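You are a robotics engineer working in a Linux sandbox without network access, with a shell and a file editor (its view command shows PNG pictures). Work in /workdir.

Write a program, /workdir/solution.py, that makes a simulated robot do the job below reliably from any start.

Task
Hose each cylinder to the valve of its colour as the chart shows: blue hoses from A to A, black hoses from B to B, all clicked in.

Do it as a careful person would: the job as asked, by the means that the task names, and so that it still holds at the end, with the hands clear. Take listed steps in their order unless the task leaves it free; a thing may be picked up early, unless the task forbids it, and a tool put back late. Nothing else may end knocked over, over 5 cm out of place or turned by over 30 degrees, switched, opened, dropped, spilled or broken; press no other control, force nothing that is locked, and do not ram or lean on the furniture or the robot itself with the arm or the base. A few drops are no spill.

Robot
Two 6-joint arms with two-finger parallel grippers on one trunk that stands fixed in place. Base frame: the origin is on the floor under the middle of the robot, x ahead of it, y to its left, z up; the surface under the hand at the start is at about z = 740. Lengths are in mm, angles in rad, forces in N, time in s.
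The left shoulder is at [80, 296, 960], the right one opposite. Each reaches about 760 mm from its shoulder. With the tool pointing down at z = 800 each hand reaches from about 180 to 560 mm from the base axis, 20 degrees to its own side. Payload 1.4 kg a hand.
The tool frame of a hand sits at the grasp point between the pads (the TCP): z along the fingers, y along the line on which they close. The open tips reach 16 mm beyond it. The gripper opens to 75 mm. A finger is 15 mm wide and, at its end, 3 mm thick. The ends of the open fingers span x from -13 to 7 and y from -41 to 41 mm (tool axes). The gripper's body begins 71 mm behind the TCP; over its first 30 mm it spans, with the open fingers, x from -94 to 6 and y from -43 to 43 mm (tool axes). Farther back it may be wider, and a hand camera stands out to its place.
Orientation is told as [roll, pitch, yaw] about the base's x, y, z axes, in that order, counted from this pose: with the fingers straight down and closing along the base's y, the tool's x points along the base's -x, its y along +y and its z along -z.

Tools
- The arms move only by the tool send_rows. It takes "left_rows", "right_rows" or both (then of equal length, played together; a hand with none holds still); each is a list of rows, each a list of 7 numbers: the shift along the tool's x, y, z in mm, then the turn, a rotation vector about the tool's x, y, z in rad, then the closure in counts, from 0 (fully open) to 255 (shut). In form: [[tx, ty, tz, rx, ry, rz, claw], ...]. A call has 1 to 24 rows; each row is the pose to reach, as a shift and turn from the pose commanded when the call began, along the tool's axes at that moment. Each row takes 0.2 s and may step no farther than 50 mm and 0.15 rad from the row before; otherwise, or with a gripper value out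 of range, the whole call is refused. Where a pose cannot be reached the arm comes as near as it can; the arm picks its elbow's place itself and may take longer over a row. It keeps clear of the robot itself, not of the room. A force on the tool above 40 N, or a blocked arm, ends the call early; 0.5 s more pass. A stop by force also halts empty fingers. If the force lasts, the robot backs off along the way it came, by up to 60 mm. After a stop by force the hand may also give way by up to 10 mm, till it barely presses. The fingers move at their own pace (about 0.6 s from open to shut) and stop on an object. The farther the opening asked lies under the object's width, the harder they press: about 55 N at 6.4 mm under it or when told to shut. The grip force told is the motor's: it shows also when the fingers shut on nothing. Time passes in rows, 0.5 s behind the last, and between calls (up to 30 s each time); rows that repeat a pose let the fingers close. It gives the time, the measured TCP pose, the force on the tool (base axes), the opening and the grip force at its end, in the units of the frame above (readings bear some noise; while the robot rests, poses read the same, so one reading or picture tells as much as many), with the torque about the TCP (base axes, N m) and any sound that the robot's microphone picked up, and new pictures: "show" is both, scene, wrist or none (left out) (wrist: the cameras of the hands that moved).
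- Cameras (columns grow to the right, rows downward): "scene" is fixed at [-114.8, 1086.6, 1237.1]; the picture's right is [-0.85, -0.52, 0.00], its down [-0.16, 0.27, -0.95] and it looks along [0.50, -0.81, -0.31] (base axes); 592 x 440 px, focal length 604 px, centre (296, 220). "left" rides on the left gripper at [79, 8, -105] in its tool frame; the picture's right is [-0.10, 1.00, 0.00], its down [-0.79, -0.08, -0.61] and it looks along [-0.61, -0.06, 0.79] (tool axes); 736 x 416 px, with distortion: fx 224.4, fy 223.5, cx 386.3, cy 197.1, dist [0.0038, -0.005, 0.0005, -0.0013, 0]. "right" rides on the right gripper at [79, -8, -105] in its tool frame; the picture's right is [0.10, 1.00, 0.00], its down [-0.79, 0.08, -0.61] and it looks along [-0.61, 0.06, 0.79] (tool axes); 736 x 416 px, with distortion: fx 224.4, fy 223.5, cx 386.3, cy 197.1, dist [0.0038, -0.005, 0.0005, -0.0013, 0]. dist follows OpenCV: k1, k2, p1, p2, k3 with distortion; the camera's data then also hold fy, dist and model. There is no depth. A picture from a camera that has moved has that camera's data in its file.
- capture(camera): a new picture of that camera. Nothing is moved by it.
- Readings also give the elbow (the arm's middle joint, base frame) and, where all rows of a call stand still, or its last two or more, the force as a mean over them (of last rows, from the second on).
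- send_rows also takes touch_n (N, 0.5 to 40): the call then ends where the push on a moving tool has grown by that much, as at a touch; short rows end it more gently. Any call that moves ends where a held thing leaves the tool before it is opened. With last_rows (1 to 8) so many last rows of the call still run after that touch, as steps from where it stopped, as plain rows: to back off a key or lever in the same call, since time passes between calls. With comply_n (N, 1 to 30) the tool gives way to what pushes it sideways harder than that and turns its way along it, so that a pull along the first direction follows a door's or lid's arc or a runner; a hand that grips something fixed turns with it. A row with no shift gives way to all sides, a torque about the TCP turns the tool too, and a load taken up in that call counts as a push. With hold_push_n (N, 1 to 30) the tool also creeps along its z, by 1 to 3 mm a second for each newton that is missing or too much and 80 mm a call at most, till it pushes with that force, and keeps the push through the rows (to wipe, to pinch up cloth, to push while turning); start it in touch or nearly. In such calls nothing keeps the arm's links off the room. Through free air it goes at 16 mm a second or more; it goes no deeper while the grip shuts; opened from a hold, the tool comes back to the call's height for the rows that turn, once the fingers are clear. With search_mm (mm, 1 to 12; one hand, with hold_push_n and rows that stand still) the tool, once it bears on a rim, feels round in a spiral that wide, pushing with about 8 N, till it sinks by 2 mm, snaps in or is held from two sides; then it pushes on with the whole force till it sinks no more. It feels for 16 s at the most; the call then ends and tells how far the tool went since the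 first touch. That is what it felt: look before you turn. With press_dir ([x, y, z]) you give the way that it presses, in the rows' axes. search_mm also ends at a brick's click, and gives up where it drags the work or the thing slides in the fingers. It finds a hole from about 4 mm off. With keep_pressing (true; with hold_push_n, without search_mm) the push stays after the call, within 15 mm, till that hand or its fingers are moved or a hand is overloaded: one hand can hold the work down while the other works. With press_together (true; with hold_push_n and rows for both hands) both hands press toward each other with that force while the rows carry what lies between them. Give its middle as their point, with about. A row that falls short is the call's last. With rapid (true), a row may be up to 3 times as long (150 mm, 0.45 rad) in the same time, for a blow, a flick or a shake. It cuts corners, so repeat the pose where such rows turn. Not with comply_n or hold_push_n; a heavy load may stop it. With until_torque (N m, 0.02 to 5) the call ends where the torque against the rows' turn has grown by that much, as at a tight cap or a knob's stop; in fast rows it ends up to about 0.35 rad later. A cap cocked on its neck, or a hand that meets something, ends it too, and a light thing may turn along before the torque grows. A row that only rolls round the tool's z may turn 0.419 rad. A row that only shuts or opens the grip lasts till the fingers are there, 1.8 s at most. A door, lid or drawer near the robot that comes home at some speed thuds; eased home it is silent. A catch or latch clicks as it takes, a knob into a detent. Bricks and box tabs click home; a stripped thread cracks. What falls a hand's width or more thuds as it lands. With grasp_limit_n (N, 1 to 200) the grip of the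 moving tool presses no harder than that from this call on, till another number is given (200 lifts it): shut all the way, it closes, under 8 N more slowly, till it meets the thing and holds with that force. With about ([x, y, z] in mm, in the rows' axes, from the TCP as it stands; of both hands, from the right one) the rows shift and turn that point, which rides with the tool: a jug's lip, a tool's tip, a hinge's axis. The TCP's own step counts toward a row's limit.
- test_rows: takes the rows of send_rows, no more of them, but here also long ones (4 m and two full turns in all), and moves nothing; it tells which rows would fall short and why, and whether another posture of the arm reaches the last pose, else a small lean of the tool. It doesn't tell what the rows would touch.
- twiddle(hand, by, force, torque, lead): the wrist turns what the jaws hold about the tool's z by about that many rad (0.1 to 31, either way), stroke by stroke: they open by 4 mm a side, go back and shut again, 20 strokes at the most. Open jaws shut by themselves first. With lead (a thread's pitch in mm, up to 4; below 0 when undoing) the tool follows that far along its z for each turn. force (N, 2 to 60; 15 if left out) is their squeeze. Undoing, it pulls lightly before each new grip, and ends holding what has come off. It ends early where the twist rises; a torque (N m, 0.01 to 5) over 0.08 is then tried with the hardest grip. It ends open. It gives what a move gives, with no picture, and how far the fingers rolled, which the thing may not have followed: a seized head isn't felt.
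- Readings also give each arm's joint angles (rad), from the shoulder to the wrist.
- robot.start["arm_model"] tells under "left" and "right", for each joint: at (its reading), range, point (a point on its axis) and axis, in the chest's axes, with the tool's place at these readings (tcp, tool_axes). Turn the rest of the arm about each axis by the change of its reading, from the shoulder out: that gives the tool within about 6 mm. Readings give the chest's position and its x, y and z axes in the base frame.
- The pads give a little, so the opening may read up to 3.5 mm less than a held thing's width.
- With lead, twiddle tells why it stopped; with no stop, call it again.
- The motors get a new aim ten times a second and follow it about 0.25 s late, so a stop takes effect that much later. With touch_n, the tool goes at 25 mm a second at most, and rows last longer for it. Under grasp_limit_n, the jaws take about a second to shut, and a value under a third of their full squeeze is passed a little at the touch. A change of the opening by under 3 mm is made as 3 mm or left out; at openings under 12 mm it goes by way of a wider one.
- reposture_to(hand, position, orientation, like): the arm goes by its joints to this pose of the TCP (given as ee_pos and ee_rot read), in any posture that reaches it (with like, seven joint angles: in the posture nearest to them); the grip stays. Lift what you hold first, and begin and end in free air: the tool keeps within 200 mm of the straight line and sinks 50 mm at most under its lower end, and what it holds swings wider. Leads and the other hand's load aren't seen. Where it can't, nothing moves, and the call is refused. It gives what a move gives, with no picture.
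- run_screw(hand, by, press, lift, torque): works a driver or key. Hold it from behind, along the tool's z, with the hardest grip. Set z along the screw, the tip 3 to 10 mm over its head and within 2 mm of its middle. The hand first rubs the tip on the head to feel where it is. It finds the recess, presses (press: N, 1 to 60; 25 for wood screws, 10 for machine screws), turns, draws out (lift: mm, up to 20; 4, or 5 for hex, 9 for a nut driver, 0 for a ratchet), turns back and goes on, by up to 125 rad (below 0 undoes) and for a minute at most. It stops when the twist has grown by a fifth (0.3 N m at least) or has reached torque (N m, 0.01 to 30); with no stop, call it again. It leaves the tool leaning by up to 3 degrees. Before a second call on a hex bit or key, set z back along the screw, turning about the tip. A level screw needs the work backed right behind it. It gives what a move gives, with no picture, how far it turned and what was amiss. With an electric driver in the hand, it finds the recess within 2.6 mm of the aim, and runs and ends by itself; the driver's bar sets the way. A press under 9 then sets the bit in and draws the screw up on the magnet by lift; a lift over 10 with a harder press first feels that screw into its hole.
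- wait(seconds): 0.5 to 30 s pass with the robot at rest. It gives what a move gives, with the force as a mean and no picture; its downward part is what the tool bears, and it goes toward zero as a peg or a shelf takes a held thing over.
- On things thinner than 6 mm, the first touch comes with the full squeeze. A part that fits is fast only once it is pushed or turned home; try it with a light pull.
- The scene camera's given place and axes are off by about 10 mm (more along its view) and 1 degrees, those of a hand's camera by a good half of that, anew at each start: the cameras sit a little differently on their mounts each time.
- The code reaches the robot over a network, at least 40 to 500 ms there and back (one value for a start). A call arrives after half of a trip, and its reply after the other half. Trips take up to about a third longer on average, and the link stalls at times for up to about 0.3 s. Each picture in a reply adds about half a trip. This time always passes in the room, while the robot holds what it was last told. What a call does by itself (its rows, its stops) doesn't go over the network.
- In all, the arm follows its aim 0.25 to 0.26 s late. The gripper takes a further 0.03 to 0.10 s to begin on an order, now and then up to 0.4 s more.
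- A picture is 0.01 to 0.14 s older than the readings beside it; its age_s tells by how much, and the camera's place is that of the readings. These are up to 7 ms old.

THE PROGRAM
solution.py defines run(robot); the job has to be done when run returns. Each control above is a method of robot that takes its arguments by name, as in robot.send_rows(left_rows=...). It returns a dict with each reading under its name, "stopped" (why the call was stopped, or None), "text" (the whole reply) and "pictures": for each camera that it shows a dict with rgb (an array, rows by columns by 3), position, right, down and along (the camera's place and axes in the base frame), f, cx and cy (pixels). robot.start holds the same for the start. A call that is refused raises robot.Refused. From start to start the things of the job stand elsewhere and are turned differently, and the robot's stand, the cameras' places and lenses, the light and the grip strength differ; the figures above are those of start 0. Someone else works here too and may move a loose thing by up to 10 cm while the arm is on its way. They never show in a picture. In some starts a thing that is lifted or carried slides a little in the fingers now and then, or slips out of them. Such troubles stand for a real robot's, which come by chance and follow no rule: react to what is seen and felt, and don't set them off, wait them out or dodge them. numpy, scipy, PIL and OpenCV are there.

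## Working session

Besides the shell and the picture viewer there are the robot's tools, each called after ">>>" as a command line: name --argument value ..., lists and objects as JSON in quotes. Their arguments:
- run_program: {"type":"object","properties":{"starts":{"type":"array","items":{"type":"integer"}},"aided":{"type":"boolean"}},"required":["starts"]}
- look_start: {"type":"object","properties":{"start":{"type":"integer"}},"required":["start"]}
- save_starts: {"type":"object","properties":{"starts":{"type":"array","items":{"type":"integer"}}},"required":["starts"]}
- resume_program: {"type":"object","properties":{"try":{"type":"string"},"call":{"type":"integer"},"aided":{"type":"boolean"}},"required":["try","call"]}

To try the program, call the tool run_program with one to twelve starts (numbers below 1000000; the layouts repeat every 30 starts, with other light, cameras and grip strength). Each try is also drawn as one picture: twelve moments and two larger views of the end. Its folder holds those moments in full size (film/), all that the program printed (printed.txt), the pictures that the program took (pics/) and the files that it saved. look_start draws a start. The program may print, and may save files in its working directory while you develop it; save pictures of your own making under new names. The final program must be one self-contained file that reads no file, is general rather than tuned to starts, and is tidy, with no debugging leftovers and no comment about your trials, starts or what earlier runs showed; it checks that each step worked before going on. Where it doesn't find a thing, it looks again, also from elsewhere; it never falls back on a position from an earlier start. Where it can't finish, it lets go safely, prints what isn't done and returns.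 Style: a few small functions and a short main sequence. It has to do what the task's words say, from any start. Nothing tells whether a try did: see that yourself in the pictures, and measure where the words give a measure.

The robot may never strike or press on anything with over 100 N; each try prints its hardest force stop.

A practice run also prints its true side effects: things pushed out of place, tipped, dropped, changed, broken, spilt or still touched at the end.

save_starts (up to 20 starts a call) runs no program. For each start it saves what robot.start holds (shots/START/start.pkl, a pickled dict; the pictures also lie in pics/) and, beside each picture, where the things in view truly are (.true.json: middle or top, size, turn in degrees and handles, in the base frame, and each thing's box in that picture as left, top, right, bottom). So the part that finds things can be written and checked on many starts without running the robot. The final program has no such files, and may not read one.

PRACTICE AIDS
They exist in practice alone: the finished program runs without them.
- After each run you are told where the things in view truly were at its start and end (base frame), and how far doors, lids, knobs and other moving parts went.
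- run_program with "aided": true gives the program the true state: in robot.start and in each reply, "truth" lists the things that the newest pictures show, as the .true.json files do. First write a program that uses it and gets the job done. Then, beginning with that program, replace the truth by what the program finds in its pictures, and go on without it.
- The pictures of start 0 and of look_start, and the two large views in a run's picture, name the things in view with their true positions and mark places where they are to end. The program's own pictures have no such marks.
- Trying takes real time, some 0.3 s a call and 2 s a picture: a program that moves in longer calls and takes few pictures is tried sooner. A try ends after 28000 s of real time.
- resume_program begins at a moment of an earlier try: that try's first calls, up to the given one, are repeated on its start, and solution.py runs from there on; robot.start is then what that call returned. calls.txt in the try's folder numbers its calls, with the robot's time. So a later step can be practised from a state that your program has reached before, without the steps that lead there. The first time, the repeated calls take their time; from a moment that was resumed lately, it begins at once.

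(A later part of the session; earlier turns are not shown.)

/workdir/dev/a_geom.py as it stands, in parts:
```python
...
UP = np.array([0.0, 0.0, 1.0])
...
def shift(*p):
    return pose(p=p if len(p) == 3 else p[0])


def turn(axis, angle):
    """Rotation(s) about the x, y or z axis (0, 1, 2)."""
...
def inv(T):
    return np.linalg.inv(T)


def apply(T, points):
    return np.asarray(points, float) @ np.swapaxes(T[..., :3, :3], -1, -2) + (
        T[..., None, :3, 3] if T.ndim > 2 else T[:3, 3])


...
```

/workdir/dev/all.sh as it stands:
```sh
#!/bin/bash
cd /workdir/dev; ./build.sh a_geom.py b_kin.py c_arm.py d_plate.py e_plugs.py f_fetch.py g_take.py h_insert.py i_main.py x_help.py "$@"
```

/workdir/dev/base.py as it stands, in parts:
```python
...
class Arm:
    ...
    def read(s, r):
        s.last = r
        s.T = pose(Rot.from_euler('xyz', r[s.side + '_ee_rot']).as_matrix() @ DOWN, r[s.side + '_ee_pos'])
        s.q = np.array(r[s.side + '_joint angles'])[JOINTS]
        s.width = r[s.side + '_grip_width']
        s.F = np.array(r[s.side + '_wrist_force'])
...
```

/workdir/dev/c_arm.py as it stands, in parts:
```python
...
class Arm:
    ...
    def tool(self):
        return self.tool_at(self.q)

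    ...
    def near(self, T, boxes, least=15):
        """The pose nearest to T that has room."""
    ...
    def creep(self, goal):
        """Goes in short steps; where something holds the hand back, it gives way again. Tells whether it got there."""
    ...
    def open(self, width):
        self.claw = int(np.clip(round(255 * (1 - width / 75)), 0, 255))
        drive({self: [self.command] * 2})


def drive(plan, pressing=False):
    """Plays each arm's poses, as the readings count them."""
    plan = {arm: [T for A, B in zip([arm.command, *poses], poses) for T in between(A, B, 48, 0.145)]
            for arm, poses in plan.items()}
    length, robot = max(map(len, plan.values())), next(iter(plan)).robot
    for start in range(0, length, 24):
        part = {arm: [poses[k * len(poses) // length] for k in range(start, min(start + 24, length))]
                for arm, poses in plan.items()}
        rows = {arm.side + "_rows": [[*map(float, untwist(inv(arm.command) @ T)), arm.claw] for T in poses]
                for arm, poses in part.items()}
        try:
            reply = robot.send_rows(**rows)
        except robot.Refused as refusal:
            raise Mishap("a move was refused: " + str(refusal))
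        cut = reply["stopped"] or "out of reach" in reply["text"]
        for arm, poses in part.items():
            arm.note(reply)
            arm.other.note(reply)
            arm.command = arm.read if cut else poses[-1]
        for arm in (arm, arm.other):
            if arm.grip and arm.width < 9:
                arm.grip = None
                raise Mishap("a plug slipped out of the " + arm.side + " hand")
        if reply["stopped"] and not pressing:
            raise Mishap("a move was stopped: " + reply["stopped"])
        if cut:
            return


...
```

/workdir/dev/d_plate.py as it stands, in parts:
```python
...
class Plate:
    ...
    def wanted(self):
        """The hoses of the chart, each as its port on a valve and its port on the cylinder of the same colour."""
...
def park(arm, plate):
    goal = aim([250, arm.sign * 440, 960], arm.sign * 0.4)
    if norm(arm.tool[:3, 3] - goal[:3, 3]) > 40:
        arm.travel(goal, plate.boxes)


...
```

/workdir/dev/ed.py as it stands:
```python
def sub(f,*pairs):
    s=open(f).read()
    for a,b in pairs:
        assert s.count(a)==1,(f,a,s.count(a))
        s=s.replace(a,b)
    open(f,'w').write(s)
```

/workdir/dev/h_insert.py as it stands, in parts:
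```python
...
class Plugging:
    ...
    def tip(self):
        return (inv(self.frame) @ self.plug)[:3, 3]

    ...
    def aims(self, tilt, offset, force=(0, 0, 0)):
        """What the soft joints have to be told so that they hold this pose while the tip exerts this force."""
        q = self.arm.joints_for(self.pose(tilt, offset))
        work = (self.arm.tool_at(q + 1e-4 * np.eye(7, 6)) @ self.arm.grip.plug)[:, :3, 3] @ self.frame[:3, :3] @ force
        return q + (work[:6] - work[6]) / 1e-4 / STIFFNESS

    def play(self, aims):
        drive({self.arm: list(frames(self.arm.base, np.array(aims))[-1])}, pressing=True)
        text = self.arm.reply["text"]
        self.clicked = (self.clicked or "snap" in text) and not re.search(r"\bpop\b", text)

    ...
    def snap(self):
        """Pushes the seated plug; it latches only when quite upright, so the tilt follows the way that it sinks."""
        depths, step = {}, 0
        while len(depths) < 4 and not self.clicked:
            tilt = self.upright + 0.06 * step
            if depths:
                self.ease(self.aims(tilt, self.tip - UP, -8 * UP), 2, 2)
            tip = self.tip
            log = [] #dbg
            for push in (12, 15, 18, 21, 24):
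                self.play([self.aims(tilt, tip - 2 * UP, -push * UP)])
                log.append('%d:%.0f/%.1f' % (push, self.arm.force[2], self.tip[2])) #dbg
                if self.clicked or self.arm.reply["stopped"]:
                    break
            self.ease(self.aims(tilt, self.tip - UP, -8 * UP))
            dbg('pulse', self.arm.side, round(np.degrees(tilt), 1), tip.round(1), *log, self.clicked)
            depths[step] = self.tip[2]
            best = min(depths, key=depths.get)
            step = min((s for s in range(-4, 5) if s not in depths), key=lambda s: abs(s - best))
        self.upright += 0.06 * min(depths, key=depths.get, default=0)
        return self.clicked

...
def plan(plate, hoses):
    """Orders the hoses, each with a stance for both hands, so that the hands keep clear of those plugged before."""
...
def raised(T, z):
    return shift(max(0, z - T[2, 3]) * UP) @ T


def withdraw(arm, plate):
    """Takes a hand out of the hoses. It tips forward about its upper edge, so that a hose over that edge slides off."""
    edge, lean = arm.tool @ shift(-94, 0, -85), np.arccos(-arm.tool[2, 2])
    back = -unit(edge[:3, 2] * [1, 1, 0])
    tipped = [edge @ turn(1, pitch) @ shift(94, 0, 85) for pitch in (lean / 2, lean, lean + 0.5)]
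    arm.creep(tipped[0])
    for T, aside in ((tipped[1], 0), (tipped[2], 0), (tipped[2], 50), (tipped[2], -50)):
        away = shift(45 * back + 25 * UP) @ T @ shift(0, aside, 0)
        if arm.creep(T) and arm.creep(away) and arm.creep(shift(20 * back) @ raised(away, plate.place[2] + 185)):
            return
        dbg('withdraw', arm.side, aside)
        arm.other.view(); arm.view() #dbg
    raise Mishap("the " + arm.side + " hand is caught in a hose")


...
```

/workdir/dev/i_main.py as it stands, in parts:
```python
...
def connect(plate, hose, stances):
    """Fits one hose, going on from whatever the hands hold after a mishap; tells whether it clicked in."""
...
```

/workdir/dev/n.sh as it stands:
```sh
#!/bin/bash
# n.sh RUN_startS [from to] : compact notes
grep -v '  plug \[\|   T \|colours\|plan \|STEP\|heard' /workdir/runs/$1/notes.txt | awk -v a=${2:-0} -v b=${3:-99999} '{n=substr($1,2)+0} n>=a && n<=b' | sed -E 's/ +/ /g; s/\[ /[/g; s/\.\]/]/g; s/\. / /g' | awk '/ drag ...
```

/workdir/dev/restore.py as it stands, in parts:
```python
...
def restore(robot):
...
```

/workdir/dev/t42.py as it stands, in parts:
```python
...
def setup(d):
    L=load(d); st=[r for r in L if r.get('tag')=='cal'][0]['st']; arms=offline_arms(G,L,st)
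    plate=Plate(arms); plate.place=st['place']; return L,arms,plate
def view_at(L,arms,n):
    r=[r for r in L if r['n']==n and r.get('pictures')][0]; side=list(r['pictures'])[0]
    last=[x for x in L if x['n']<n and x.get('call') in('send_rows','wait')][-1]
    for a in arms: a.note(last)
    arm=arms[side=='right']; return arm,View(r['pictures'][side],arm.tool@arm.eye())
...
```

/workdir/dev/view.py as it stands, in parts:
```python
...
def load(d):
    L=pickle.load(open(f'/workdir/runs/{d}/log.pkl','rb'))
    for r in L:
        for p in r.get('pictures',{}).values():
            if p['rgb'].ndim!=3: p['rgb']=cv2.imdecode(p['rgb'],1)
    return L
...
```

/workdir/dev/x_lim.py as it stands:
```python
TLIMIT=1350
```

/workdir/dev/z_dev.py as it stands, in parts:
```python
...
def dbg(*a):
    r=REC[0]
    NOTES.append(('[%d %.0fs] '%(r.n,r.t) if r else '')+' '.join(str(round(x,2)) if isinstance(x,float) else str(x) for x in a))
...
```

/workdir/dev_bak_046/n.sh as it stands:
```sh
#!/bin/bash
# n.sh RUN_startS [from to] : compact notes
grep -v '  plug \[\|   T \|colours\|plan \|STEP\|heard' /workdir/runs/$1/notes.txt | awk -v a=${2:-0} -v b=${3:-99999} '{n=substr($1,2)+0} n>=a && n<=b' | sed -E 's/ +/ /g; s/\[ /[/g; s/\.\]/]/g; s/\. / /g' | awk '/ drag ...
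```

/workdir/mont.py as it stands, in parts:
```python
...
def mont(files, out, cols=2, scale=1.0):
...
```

```bash
cd /workdir/dev; python3 - <<'E'
from ed import sub
sub('c_arm.py',('''            arm.command = arm.read if cut else poses[-1]
        for arm in (arm, arm.other):
            if arm.grip''','''            arm.command = arm.read if cut else poses[-1]
        for arm in (arm, arm.other):
            if reply["stopped"]:
                arm.command = arm.read
        for arm in (arm, arm.other):
            if arm.grip'''))
s=open('h_insert.py').read()
a=s.index("            log = [] #dbg\n            for push"); b=s.index("            depths[step]")
s=s[:a]+'''            self.play([self.aims(tilt, tip - 2 * UP, -push * UP) for push in (12, 16, 19, 22, 24, 25, 20, 14, 8)])
            dbg('pulse', self.arm.side, round(np.degrees(tilt), 1), tip.round(1), self.tip.round(1), self.clicked)
'''+s[b:]
open('h_insert.py','w').write(s)
sub('h_insert.py',("arm.creep(shift(20 * back) @ raised(away, plate.place[2] + 185)):","arm.creep(arm.near(raised(away, plate.place[2] + 180), plate.solid)):"))
E
cat restore.py; cat e10.py; grep -n "out of reach" ../runs/04[67]_*/notes.txt | cut -c1-260 | head -5
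```

```text
# usage: restore.py RUN CALL  -> x_state.py with the last state kept up to that call
from view import *
d,n=sys.argv[1],int(sys.argv[2]); L=load(d)
rec=[r for r in L if 'st' in r and r['n']<=n][-1]; st=rec['st']
G={}; exec(open('a_geom.py').read(),G)
for r in L:
    if r.get('call')=='send_rows' and rec['n']<r['n']<=n:
        for i,s in enumerate(('left','right')):
            if s+'_rows' in r['kw']: st['cmd'][i]=st['cmd'][i]@G['twist'](r['kw'][s+'_rows'][-1])
def lit(v):
    if isinstance(v,np.ndarray): return 'np.array(%r)'%v.tolist()
    if isinstance(v,(list,tuple)): return '['+','.join(map(lit,v))+']'
    if isinstance(v,dict): return '{'+','.join('%r:%s'%(k,lit(x)) for k,x in v.items())+'}'
    if isinstance(v,np.generic): return repr(v.item())
    return repr(v)
claw={}
for r in L:
    if r.get('call')=='send_rows' and r['n']<=n:
        for s in('left','right'):
            if s+'_rows' in r['kw']: claw[s]=r['kw'][s+'_rows'][-1][6]
open('x_state.py','w').write('ST=%s\nCLAW=%r\n'%(lit(st),claw)+'''
def restore(robot):
    robot.start=dict(robot.wait(seconds=0.5),arm_model=MODEL); robot.start['pictures']={s:robot.capture(camera=s)['pictures'][s] for s in('left','right')}
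    arms=make_arms(robot); plate=Plate(arms); plate.place=ST['place']
    for a,e,m in zip(arms,ST['err'],ST['mount']):
        a.error=e; a.mount=m; a.claw=CLAW[a.side]
    for a,m in zip(arms,ST['middle']): a.middle=m
    plate.colours=[ST['colours']]; plate.rms=0
    for a,c in zip(arms,ST.get('cmd',[])): a.command=c
    for a,g in zip(arms,ST.get('grip',[])): a.grip=g and Grip(a,**g)
    plate.hoses=[tuple(h) for h in ST['hoses']]
    return plate
''')


def creep(arm, goal, tag=''):
    lags = []
    for T in between(arm.command, arm.as_read(goal), 12, 0.14):
        drive({arm: [T]})
        lags.append(round(norm((arm.read - T)[:3, 3])))
        if lags[-1] > 15: break
    dbg('creep', tag, lags, arm.force, arm.q.round(2))
    return lags[-1] <= 15


def run(robot):
    plate = restore(robot); L, R = plate.arms
    ends = [Plugging(L, plate, 8, np.radians(-90), np.radians(36)), Plugging(R, plate, 6, np.radians(125), np.radians(36))]
    ends[1].snap(); ends[0].snap(); ends[0].unload(); let_go(L); rise(L, plate); L.open(75)
    ends[1].unload(); R.grip = None; R.open(28)
    target = apply(plate.T, [-20, -40, 90])
    L.travel(L.near(aim(target + [-110, 130, 110], -0.9, 0.3), plate.boxes), plate.boxes)
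    start = R.tool @ shift(0, 0, -15)
    creep(R, start, 'back'); creep(R, shift(100 * UP) @ start, 'up'); R.move(start); L.view()
    side = start[:3, 1]
    for roll, away in ((0.5, 20), (1.0, 20), (1.0, 50)):
        T = shift(-away * side) @ start @ shift(-44, 0, 0) @ turn(2, -roll) @ shift(44, 0, 0)
        creep(R, T, 'roll'); L.view()
        ok = creep(R, shift(100 * UP) @ T, 'up'); L.view()
        if ok: break
        R.move(T)
../runs/046_start102/notes.txt:585:[968 1411s]   >> left hand out of reach, approached as far as the arm can: row 1 (row 1: joint 4 at its end (1 is at the shoulder); short by 17.0 mm and 0.052 rad)
../runs/046_start105/notes.txt:231:[958 1466s]   >> left hand out of reach, approached as far as the arm can: row 2 (row 2: joint 4 at its end (1 is at the shoulder); short by 5.0 mm and 0.035 rad)
../runs/046_start105/notes.txt:233:[959 1467s]   >> left hand out of reach, approached as far as the arm can: row 2 (row 2: joint 4 at its end (1 is at the shoulder); short by 5.0 mm and 0.0 rad)
../runs/046_start74/notes.txt:30:[165 242s]   >> right hand out of reach, approached as far as the arm can: row 1 (row 1: joint 6 at its end (1 is at the shoulder); short by 6.0 mm and 0.087 rad)
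../runs/046_start96/notes.txt:229:[772 1233s]   >> left hand out of reach, approached as far as the arm can: row 4 (row 4: the arm would meet the robot's body; short by 6.0 mm and 0.017 rad) | stopped in row 5 (left hand): the arm was blocked; the commanded po
```

```bash
cd /workdir/dev; cat > e_res.py <<'E'


def run(robot):
    plate = restore(robot)
    for hose, stances in plan(plate, plate.wanted()):
        if hose not in plate.hoses:
            dbg('DONE', hose, connect(plate, hose, stances))
    for arm in plate.arms:
        park(arm, plate)
E
python3 restore.py 047_start109 181; echo "TLIMIT=1400" > x_lim.py; ./all.sh x_lim.py x_state.py e_res.py
```

```text
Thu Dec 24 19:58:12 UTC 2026
```

>>> resume_program --try "047_start109" --call 181 --aided true

```text
start 109: the program ran to its end; ended at 1292 s after 749 calls; force stops 0; side effects: none; picture: runs/048_start109/film.png
truly, at the start (base frame, mm): blue air hose middle [308.0, 213.0, 744.0]; blue hose plug middle [279.0, 114.0, 746.0], turned 1.0 degrees; blue hose plug middle [341.0, 116.0, 746.0], turned 1.0 degrees; blue air hose middle [438.0, 332.0, 744.0]; blue hose plug middle [465.0, 233.0, 746.0], turned 33.0 degrees; blue hose plug middle [517.0, 266.0, 746.0], turned 33.0 degrees; blue air hose middle [593.0, 302.0, 744.0]; blue hose plug middle [563.0, 204.0, 746.0], turned 1.0 degrees; blue hose plug middle [625.0, 204.0, 746.0], turned 1.0 degrees; black air hose middle [345.0, -397.0, 744.0]; black hose plug middle [360.0, -295.0, 746.0], turned -26.0 degrees; black hose plug middle [416.0, -322.0, 746.0], turned -26.0 degrees; black air hose middle [509.0, -354.0, 744.0]; black hose plug middle [457.0, -265.0, 746.0], turned 13.0 degrees; black hose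 plug middle [517.0, -252.0, 746.0], turned 13.0 degrees; black air hose middle [709.0, -385.0, 744.0]
truly, at the end (base frame, mm): blue air hose middle [511.0, 22.0, 874.0]; blue hose plug middle [556.0, 94.0, 787.0], turned -139.0 degrees; blue hose plug middle [500.0, -45.0, 787.0], turned 165.0 degrees; blue air hose middle [481.0, 25.0, 880.0]; blue hose plug middle [444.0, -45.0, 788.0], turned -42.0 degrees; blue hose plug middle [501.0, 94.0, 788.0], turned 37.0 degrees; blue air hose middle [501.0, 28.0, 873.0]; blue hose plug middle [445.0, 94.0, 788.0], turned -177.0 degrees; blue hose plug middle [555.0, -44.0, 788.0], turned -177.0 degrees; black air hose middle [533.0, -56.0, 843.0]; black hose plug middle [499.0, -140.0, 788.0], turned 179.0 degrees; black hose plug middle [556.0, 42.0, 788.0], turned 175.0 degrees; black air hose middle [473.0, -44.0, 871.0]; black hose plug middle [444.0, -139.0, 788.0], turned 178.0 degrees; black hose plug middle [500.0, 42.0, 787.0], turned 159.0 degrees; black air hose middle [493.0, -53.0, 870.0]
```

```bash
cd /workdir/dev; python3 ev.py 048; ./n.sh 048_start109 | grep -v standing | cut -c1-150
```

```text
109 1285s 
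   (8,6)@3 ok (5,3)@133 ok (0,10)@255 P T r+ l+ R* L* Hr2 w0 Hr w0 Hr w50 Hr w-50 !CAUGHT@377 =FAIL 
   (1,11)@378 D ok (4,2)@529 D2 P !pick@579 D2 P T r+ l+ R.2 R* L* =OK
[16 282s] pick left [275 97 747] clutter 1 0 miss [-0.7 0.2 -3.7] 13.7 [-1 0.1 1.5]
[30 317s] lifted 1.09
[40 332s] take right [320.4 11.5 741.2] axis [0.163 -0.18 -0.97 ] miss [-1.1 -1.49 0.45 0 -0 0 ] 13.3
[69 364s] drag right 59 5 [10 1.6 -0.2] ..8.. 5.0:[-1.3 -0 -0.5] 5.5:[-1.4 -0 -0.7] upright 6.2
[83 379s] drag left 56 6 [8.8 -0.2 -1 ] ..2.. 3.5:[2.9 0.1 -1.8] 3.5:[2.9 0.1 -2.4] upright 5.3
[84 382s] pulse right 1.4 [1.8 0.1 -4.6] [2.7 1.1 -9.7] True
[86 386s] pulse left 1.4 [3.8 -0.6 -5.5] [3.8 -0.3 -10.2] True
[133 432s] DONE (8, 6) True
[146 455s] pick right [449 -245 747] clutter 2 0 miss [-0.5 0.7 -2.8] 13.7 [-0.4 -0.2 -0.4]
[161 491s] lifted 3.01
[166 500s] take left [322.8 -8.3 741.1] axis [0.166 0.186 -0.968] miss [0.52 0.39 -0.16 0 -0 -0 ] 13.3
[189 526s] drag left 59 4 [10.4 -0.9 0.3] ..5.. 4.0:[-1.6 -0.5 -0.2] 4.0:[-1.6 -0.5 -0.7] upright 6.8
[207 544s] drag right 56 3 [10.5 1.8 -0.3] ..4.. 3.5:[1.3 0.2 -0.7] 4.0:[1.2 0.3 -0.6] upright 5.6
[208 546s] pulse left 1.4 [0.2 -2.1 -6.1] [0.3 -2.1 -11.5] True
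[210 550s] pulse right 1.4 [3 1.5 -4.7] [3 1.8 -9.9] True
[255 594s] DONE (5, 3) True
[270 620s] pick left [559 189 747] clutter 0 0 miss [0.3 0.2 -2.5] 13.3 [-1.3 0.2 1.4]
[285 656s] lifted 1.45
[292 667s] take right [324.2 10.4 742.1] axis [0.178 -0.182 -0.967] miss [-2.4 -1.74 0.84 0 -0.01 -0 ] 13.3
[311 691s] drag right 59 2 [9.2 -1.8 -0 ] ..3.. 3.5:[-2 -0.1 -0.5] 4.0:[-2.2 -0 -0.7] upright 8.1
[327 707s] drag left 56 2 [7.6 1.9 0.2] ..3.. 4.0:[-0.2 -0.2 -0.2] 4.5:[-0.3 -0.1 -0.4] upright 4.2
[328 710s] pulse right 1.4 [0.1 0.3 -6.5] [-0.1 0.6 -11.8] True
[330 714s] pulse left 1.4 [1.7 -1.3 -3.3] [1.8 -1.5 -9.6] True
[361 744s] held right [6, 10, 12, 12, 16]
[363 746s] held right [16]
[363 746s] withdraw right 0
[367 748s] held right [18]
[367 748s] withdraw right 0
[371 750s] held right [16]
[371 750s] withdraw right 50
[375 753s] held right [16]
[375 753s] withdraw right -50
[377 753s] MISHAP the right hand is caught in a hose
[378 756s] DONE (0, 10) False
[395 788s] pinch right [683 -434 752] [2.2 0.7 4.2] 4.4 [1 1.6 1.5] to [356 -423 752]
[414 823s] pick right [354 -259 747] clutter 0 0 miss [-0.5 0.2 -4.5] 13.7 [0.3 -0.3 -0.5]
[418 836s] TIGHT travel right 12.74 23.89
[429 860s] lifted 2.92
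[434 869s] take left [318.5 -9.4 740.6] axis [0.167 0.187 -0.968] miss [-0.77 0.84 0.5 -0 0 -0 ] 13.3
[459 899s] drag left 59 3 [10.5 -0.5 0.2] ..6.. 5.0:[-1.2 0.1 -0.5] 5.0:[-1.3 0.1 -1.3] upright 5.7
[479 918s] drag right 56 1 [11.8 3.2 -0.5] ..5.. 4.0:[-0.2 1.8 -0.1] 4.5:[-0.4 1.9 -0.1] upright 5.5
[480 922s] pulse left 1.4 [0.3 0.1 -3.8] [0.2 -0.7 -9.1] True
[482 926s] pulse right 1.4 [2.2 4.2 -4.1] [2.2 4.7 -9.6] True
[529 970s] DONE (1, 11) True
[543 993s] pinch left [396 397 756] [0.5 0.8 -0.7] 4.4 [-0.2 -1.1 1.7] to [326 407 756]
[561 1020s] pinch left [329 413 756] [0.2 1.8 -0.5] 4.4 [0.5 0.4 3.4] to [406 260 756]
[579 1050s] pick left [418 165 747] clutter 24 0 miss [0.8 -0.1 1.9] 11.8 [-0.6 -0.1 2.2]
[579 1050s] MISHAP the fingers missed the lying plug
[594 1075s] pinch left [393 292 756] [-1 1.4 -0.8] 4.4 [-0.1 0.9 1 ] to [314 338 756]
[611 1102s] pinch left [308 347 756] [-1.4 1.7 -0.9] 4.8 [0.9 0.1 0 ] to [298 491 756]
[627 1128s] pick left [316 297 747] clutter 0 0 miss [-0.7 -0.2 -3.9] 13.7 [-0.1 0.4 0.2]
[631 1141s] TIGHT travel left 14.85 22.13
[642 1164s] lifted -0.11
[648 1174s] take right [330.1 -10.4 743.8] axis [0.404 -0.184 -0.896] miss [-1.48 -2.74 -0.17 0.01 -0.01 -0.01] 13.3
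[673 1204s] drag right 59 1 [11.1 -3.1 -0.3] ..6.. 4.0:[-2.4 -0.4 0.1] 4.5:[-2.6 -0.4 0.2] upright 4.6
[691 1222s] drag left 56 1 [8.8 0.5 -0.9] ..4.. 3.5:[0.7 0.2 -0.6] 4.0:[0.5 0.2 -0.6] upright 4.4
[692 1225s] pulse right 1.4 [-0.1 -0.5 -2 ] [-0.4 -0.9 -3 ] False
[694 1229s] pulse right -2.0 [-0.2 -0.8 -3.7] [-0.2 -0.6 -4.8] False
[696 1234s] pulse right -5.4 [0.6 0.7 -5 ] [0.1 -0.4 -9.1] True
[698 1238s] pulse left 1.4 [2 0.2 -3 ] [2.1 -0.1 -7.7] True
[747 1285s] DONE (4, 2) True
cpu 43
```

View /workdir/runs/048_start109/film.png

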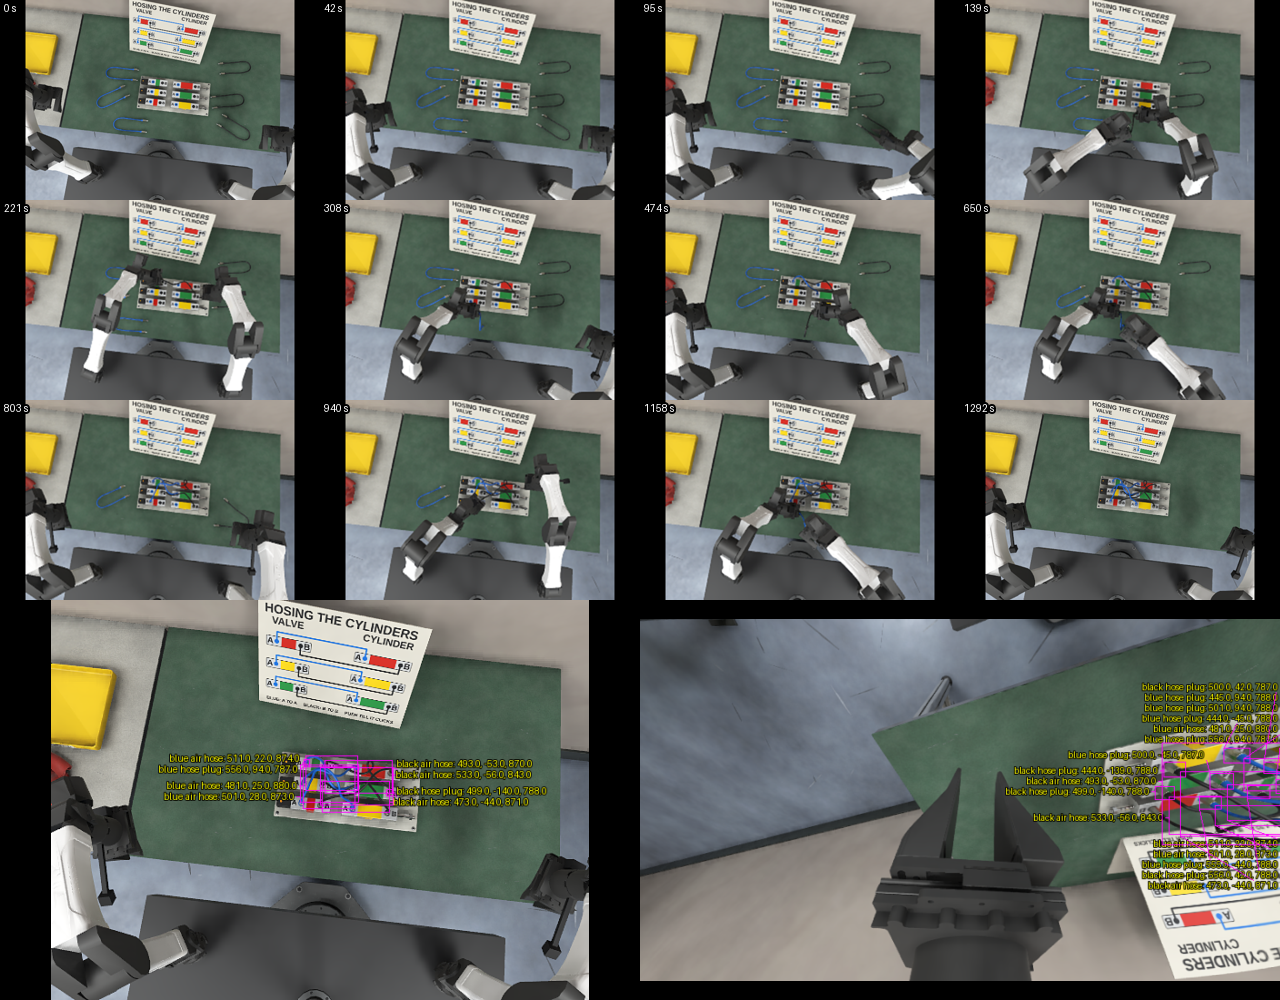

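```bash
cd /workdir/dev; cat t42.py; awk '{n=substr($1,2)+0} n>=465 && n<=542' ../runs/046_start113/notes.txt | sed -E 's/ +/ /g' | cut -c1-150; grep -h "truly" /dev/null; python3 - <<'E'
import pickle,glob,numpy as np
# start positions of the hoses relative to the plate, all layouts seen
import json
for s in range(30):
    fs=glob.glob('/workdir/shots/%d/pics/*.true.json'%s)
    T={}
    for f in fs:
        for t in json.load(open(f)):
            T[(t['name'],tuple(t['centre']))]=t
    if s==0: print({k[0] for k in T})
    H=sorted([(k[0][:3],)+tuple(int(v) for v in k[1][:2]) for k in T if 'air hose' in k[0]])
    print(s,' '.join('%s%d,%d'%(h[0][2],h[1],h[2]) for h in H))
E
```

```text
# offline: survey logic on the saved survey pictures of a run
from view import *
import time
G={'dbg':dbg,'keep':keep}
for f in 'a_geom b_kin c_arm d_plate e_plugs f_fetch'.split(): exec(open(f+'.py').read(),G)
globals().update(G)
def setup(d):
    L=load(d); st=[r for r in L if r.get('tag')=='cal'][0]['st']; arms=offline_arms(G,L,st)
    plate=Plate(arms); plate.place=st['place']; return L,arms,plate
def view_at(L,arms,n):
    r=[r for r in L if r['n']==n and r.get('pictures')][0]; side=list(r['pictures'])[0]
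    last=[x for x in L if x['n']<n and x.get('call') in('send_rows','wait')][-1]
    for a in arms: a.note(last)
    arm=arms[side=='right']; return arm,View(r['pictures'][side],arm.tool@arm.eye())
if __name__=='__main__':
    L,arms,plate=setup(sys.argv[1]); col=sys.argv[2]; looks=[]; hoses=[]; ims=[]
    for n in map(int,sys.argv[3].split(',')):
        arm,v=view_at(L,arms,n); lk=Look(v,col,arm.tool[:3,3]+[100,0,0],280); looks.append(lk); m=np.dstack([lk.tube,0*lk.tube,lk.bare]); im=np.ascontiguousarray(np.uint8(v.rgb)[...,::-1]); ims.append(im); len(sys.argv)>4 and ims.append(np.uint8(m*255))
        for p in lk.plugs:
            h=Lying(lk,p)
            print(n,h.plug[:3,3].round(),round(np.degrees(heading_of(h.plug))),'clutter %.0f seen %.2f alone %.2f turn %.0f'%(h.clutter,h.seen.mean(),h.alone.mean(),np.degrees(h.headings[-1]-h.headings[0])),h.whole,'room %.0f'%pick_room(arm,plate,h.plug))
            if h.whole: hoses.append(h)
            if 1:
                for q,a in zip(v.project(h.points),h.alone): cv2.circle(im,tuple(np.int32(q)),1,(255,255,0) if not h.whole else (0,255,255) if a else (0,0,255),-1)
    for h in sorted(hoses,key=lambda h:h.cost)[:1]:
        t=time.time(); P=plan_drag(arm,plate,looks,h,[]); pl=free_places(arm,plate,looks,h.bend)[0]
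        print('drag',h.plug[:3,3].round(),P and [p[:3,3].round() for p in P],pl[:3,3],np.degrees(heading_of(pl)),time.time()-t)
        if P:
            M=P[2]@inv(P[0])
            for v,im in zip([l.view for l in looks],ims):
                for q in v.project(apply(M,h.points)): cv2.circle(im,tuple(np.int32(q)),1,(255,0,255),-1)
                cv2.circle(im,tuple(np.int32(v.project(apply(P[0],[0,0,13])))),6,(255,0,255),1)
    mont(ims,'/workdir/v/m.png',2)
[465 671s] DONE (8, 6) True
[465 671s] STEP (1, 11) black []
[469 681s] plug [ 612. -248. 747.] 119 clutter 3 seen 1.00 alone 1.00 turn 180 True room -597
[471 685s] plug [ 616. -244. 747.] 121 clutter 10 seen 1.00 alone 1.00 turn 175 True room -630
[473 689s] plug [ 622. -244. 747.] 120 clutter 21 seen 1.00 alone 1.00 turn 175 True room -645
[473 689s] plug [ 666. -201. 747.] 119 clutter 299 seen 0.94 alone 0.91 turn -160 True room -782
[482 702s] pinch right [ 712. -390. 754.] [2.6 0.1 3.7] 4.2 [-2.6 -0.2 0.5] to [ 327. -425. 754.]
[487 713s] STEP (1, 11) black []
[490 717s] plug [ 482. -280. 747.] 48 clutter 63 seen 1.00 alone 0.97 turn -98 False room -10
[490 717s] plug [ 225. -299. 747.] 132 clutter 55 seen 1.00 alone 1.00 turn 119 True room 65
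[492 721s] plug [ 485. -281. 747.] 49 clutter 44 seen 1.00 alone 1.00 turn -103 False room -6
[494 724s] plug [ 488. -281. 747.] 50 clutter 13 seen 0.30 alone 0.21 turn 5 False room -2
[503 738s] pinch right [ 367. -437. 756.] [ 0.6 -0.6 1.1] 4.8 [-0.4 -0.3 1.4] to [ 328. -370. 756.]
[508 746s] STEP (1, 11) black []
[511 750s] plug [ 473. -283. 747.] 29 clutter 204 seen 1.00 alone 0.97 turn -88 False room -97
[513 754s] plug [ 478. -282. 747.] 28 clutter 156 seen 0.94 alone 0.79 turn -93 False room -103
[515 757s] plug [ 482. -282. 747.] 28 clutter 176 seen 0.18 alone 0.12 turn 15 False room -103
[517 762s] plug [ 485. -281. 747.] 24 clutter 157 seen 0.73 alone 0.64 turn -5 False room -125
[519 768s] plug [ 474. -290. 747.] 27 clutter 319 seen 0.79 alone 0.76 turn -46 False room -105
[532 792s] plug [566. 134. 747.] 105 clutter 420 seen 0.73 alone 0.42 turn 15 False room -637
[538 806s] plug [575. 137. 747.] 70 clutter 576 seen 0.00 alone 0.00 turn -5 False room -187
[542 812s] MISHAP no black hose was found within reach
[542 812s] STEP (1, 11) black []Traceback (most recent call last):
  File "<stdin>", line 9, in <module>
TypeError: string indices must be integers, not 'str'
```

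```bash
cd /workdir/dev; python3 t42.py 046_start113 black 469,473,490,492,511,513; python3 - <<'E'
import pickle,numpy as np
L=pickle.load(open('/workdir/runs/046_start113/log.pkl','rb'))
for r in L:
    if r.get('truth') and r['n'] in (469,490,511):
        print(r['n'],[(t['centre'],t.get('yaw')) for t in r['truth'] if t['name']=='black hose plug' and t['centre'][2]<760])
E
```

```text
469 [ 612. -248.  747.] 119 clutter 3 seen 1.00 alone 1.00 turn 180 True room -597
473 [ 622. -244.  747.] 120 clutter 21 seen 1.00 alone 1.00 turn 175 True room -645
473 [ 666. -201.  747.] 119 clutter 299 seen 0.94 alone 0.91 turn -160 True room -782
490 [ 482. -280.  747.] 48 clutter 63 seen 1.00 alone 0.97 turn -98 False room -10
490 [ 225. -299.  747.] 132 clutter 55 seen 1.00 alone 1.00 turn 119 True room 65
492 [ 485. -281.  747.] 49 clutter 44 seen 1.00 alone 1.00 turn -103 False room -6
511 [ 473. -283.  747.] 29 clutter 204 seen 1.00 alone 0.97 turn -88 False room -97
513 [ 478. -282.  747.] 28 clutter 156 seen 0.94 alone 0.79 turn -93 False room -103
drag [ 225. -299.  747.] [array([ 367., -437.,  756.]), array([ 324., -430.,  856.]), array([ 328., -450.,  756.])] [ 270.  -260.   746.8] 103.13240312354819 0.2904696464538574
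469 []
490 []
511 []
```

View /workdir/v/m.png

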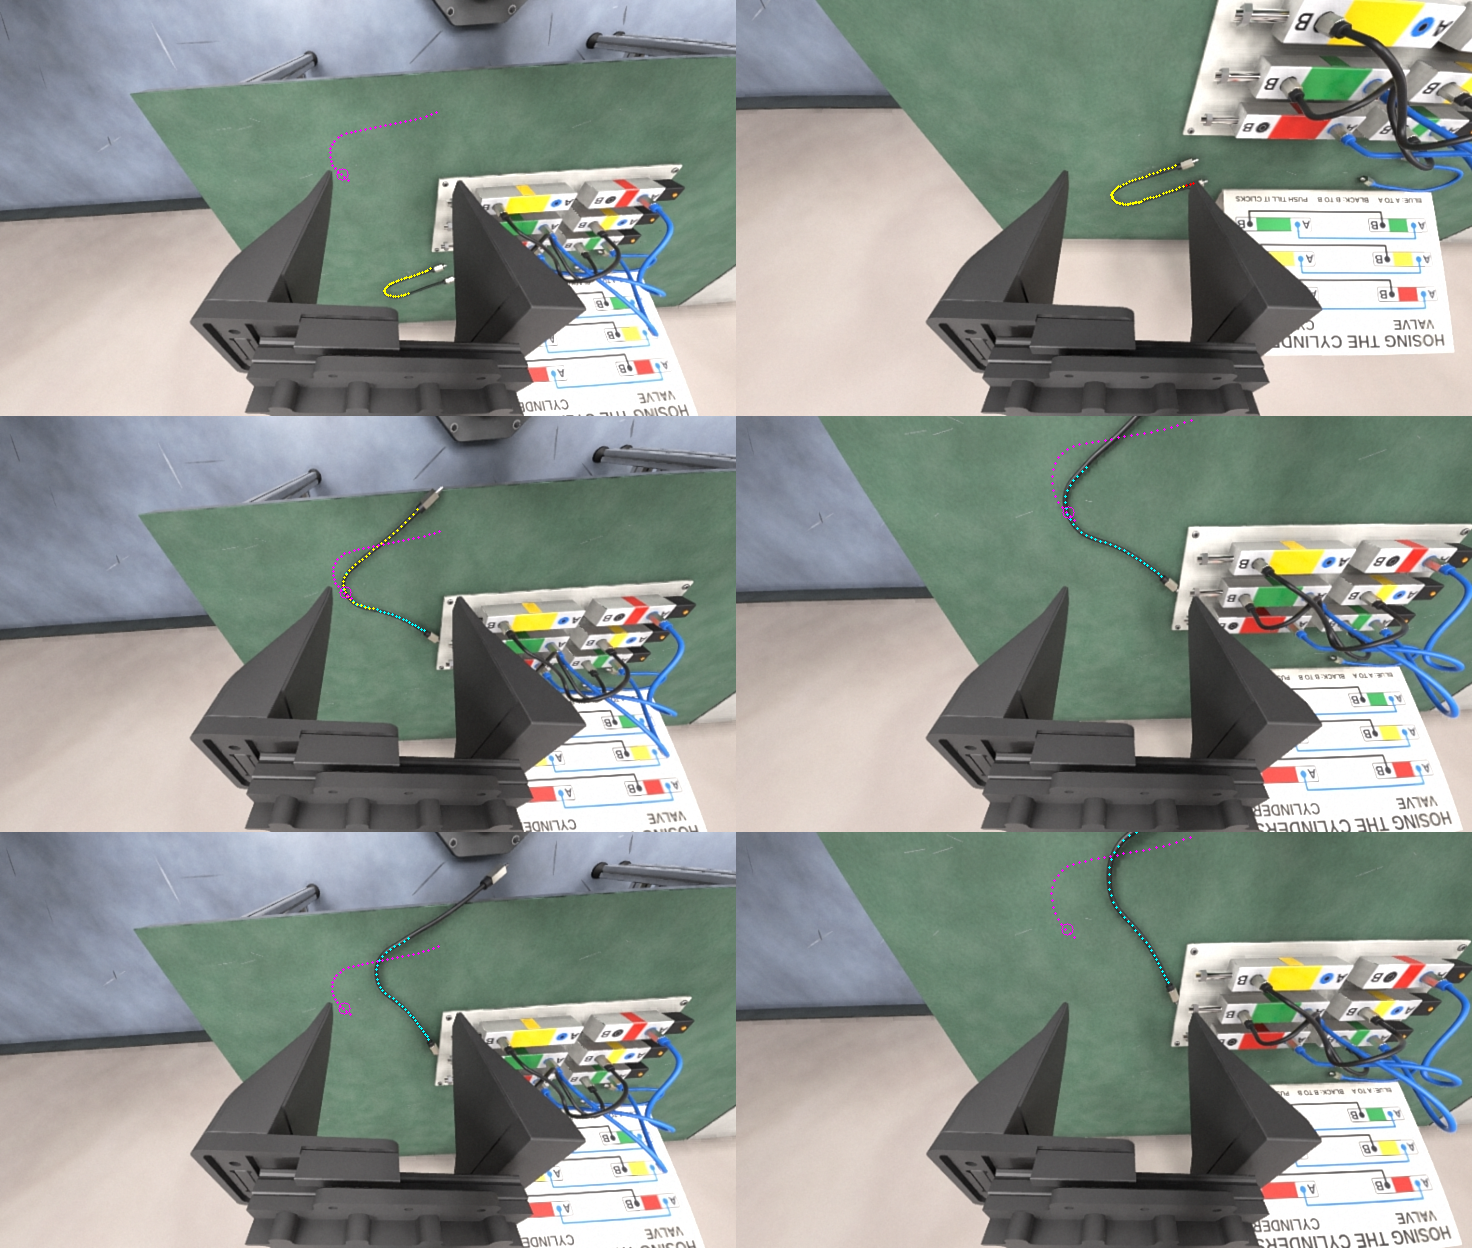

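```bash
cd /workdir/dev; cat > t58.py <<'E'
# hang pictures with the predicted free plug: RUN start:k,k (k-th hang record)
from t42 import *
ims=[]
for a in sys.argv[2:]:
    s,ks=a.split(':'); L,arms,plate=setup(sys.argv[1]+'_start'+s)
    H=[r for r in L if r.get('tag')=='hang']
    for k in map(int,ks.split(',')):
        h=[x for x in H if x['n']<=k][-1]; arm,v=view_at(L,arms,h['n']+1); im=np.ascontiguousarray(np.uint8(v.rgb)[...,::-1])
        g=h['st']['grip'][h['side']=='right']; P=arm.tool@g['plug']
        r=[r for r in L if r['n']==h['n']+1 and r.get('pictures')][0]
        T=[t for t in r['truth'] if 'plug' in t['name'] and t['centre'][2]>800]
        fr=shift(P[:3,3])@turn(2,-arm.sign*np.pi/2)
        print(s,h['n'],h['side'],'bend',h['bend'],[(apply(inv(fr),t['centre']).round().tolist(),t['tilt']) for t in T])
        cv2.putText(im,'%s:%d %s bend %d'%(s,h['n'],h['side'],h['bend']),(5,15),0,0.5,(0,255,255),1); ims.append(im)
mont(ims,'/workdir/v/m.png',2)
E
python3 t58.py 046 113:70,160,260 81:163,230 95:91
```

```text
113 63 right bend 1.0 [([-5.0, -16.0, 17.0], 1)]
113 151 left bend -1.0 [([-1.0, 16.0, 18.0], 1), ([12.0, -46.0, -69.0], 14)]
113 260 right bend 1.0 [([-3.0, -16.0, 17.0], 0)]
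81 154 right bend -1.0 [([17.0, 23.0, 73.0], 50), ([14.0, 5.0, 20.0], 2)]
81 221 right bend -1.0 [([18.0, 27.0, 66.0], 47), ([14.0, 5.0, 23.0], 4)]
95 82 right bend 1.0 [([-4.0, -13.0, 20.0], 1)]
```

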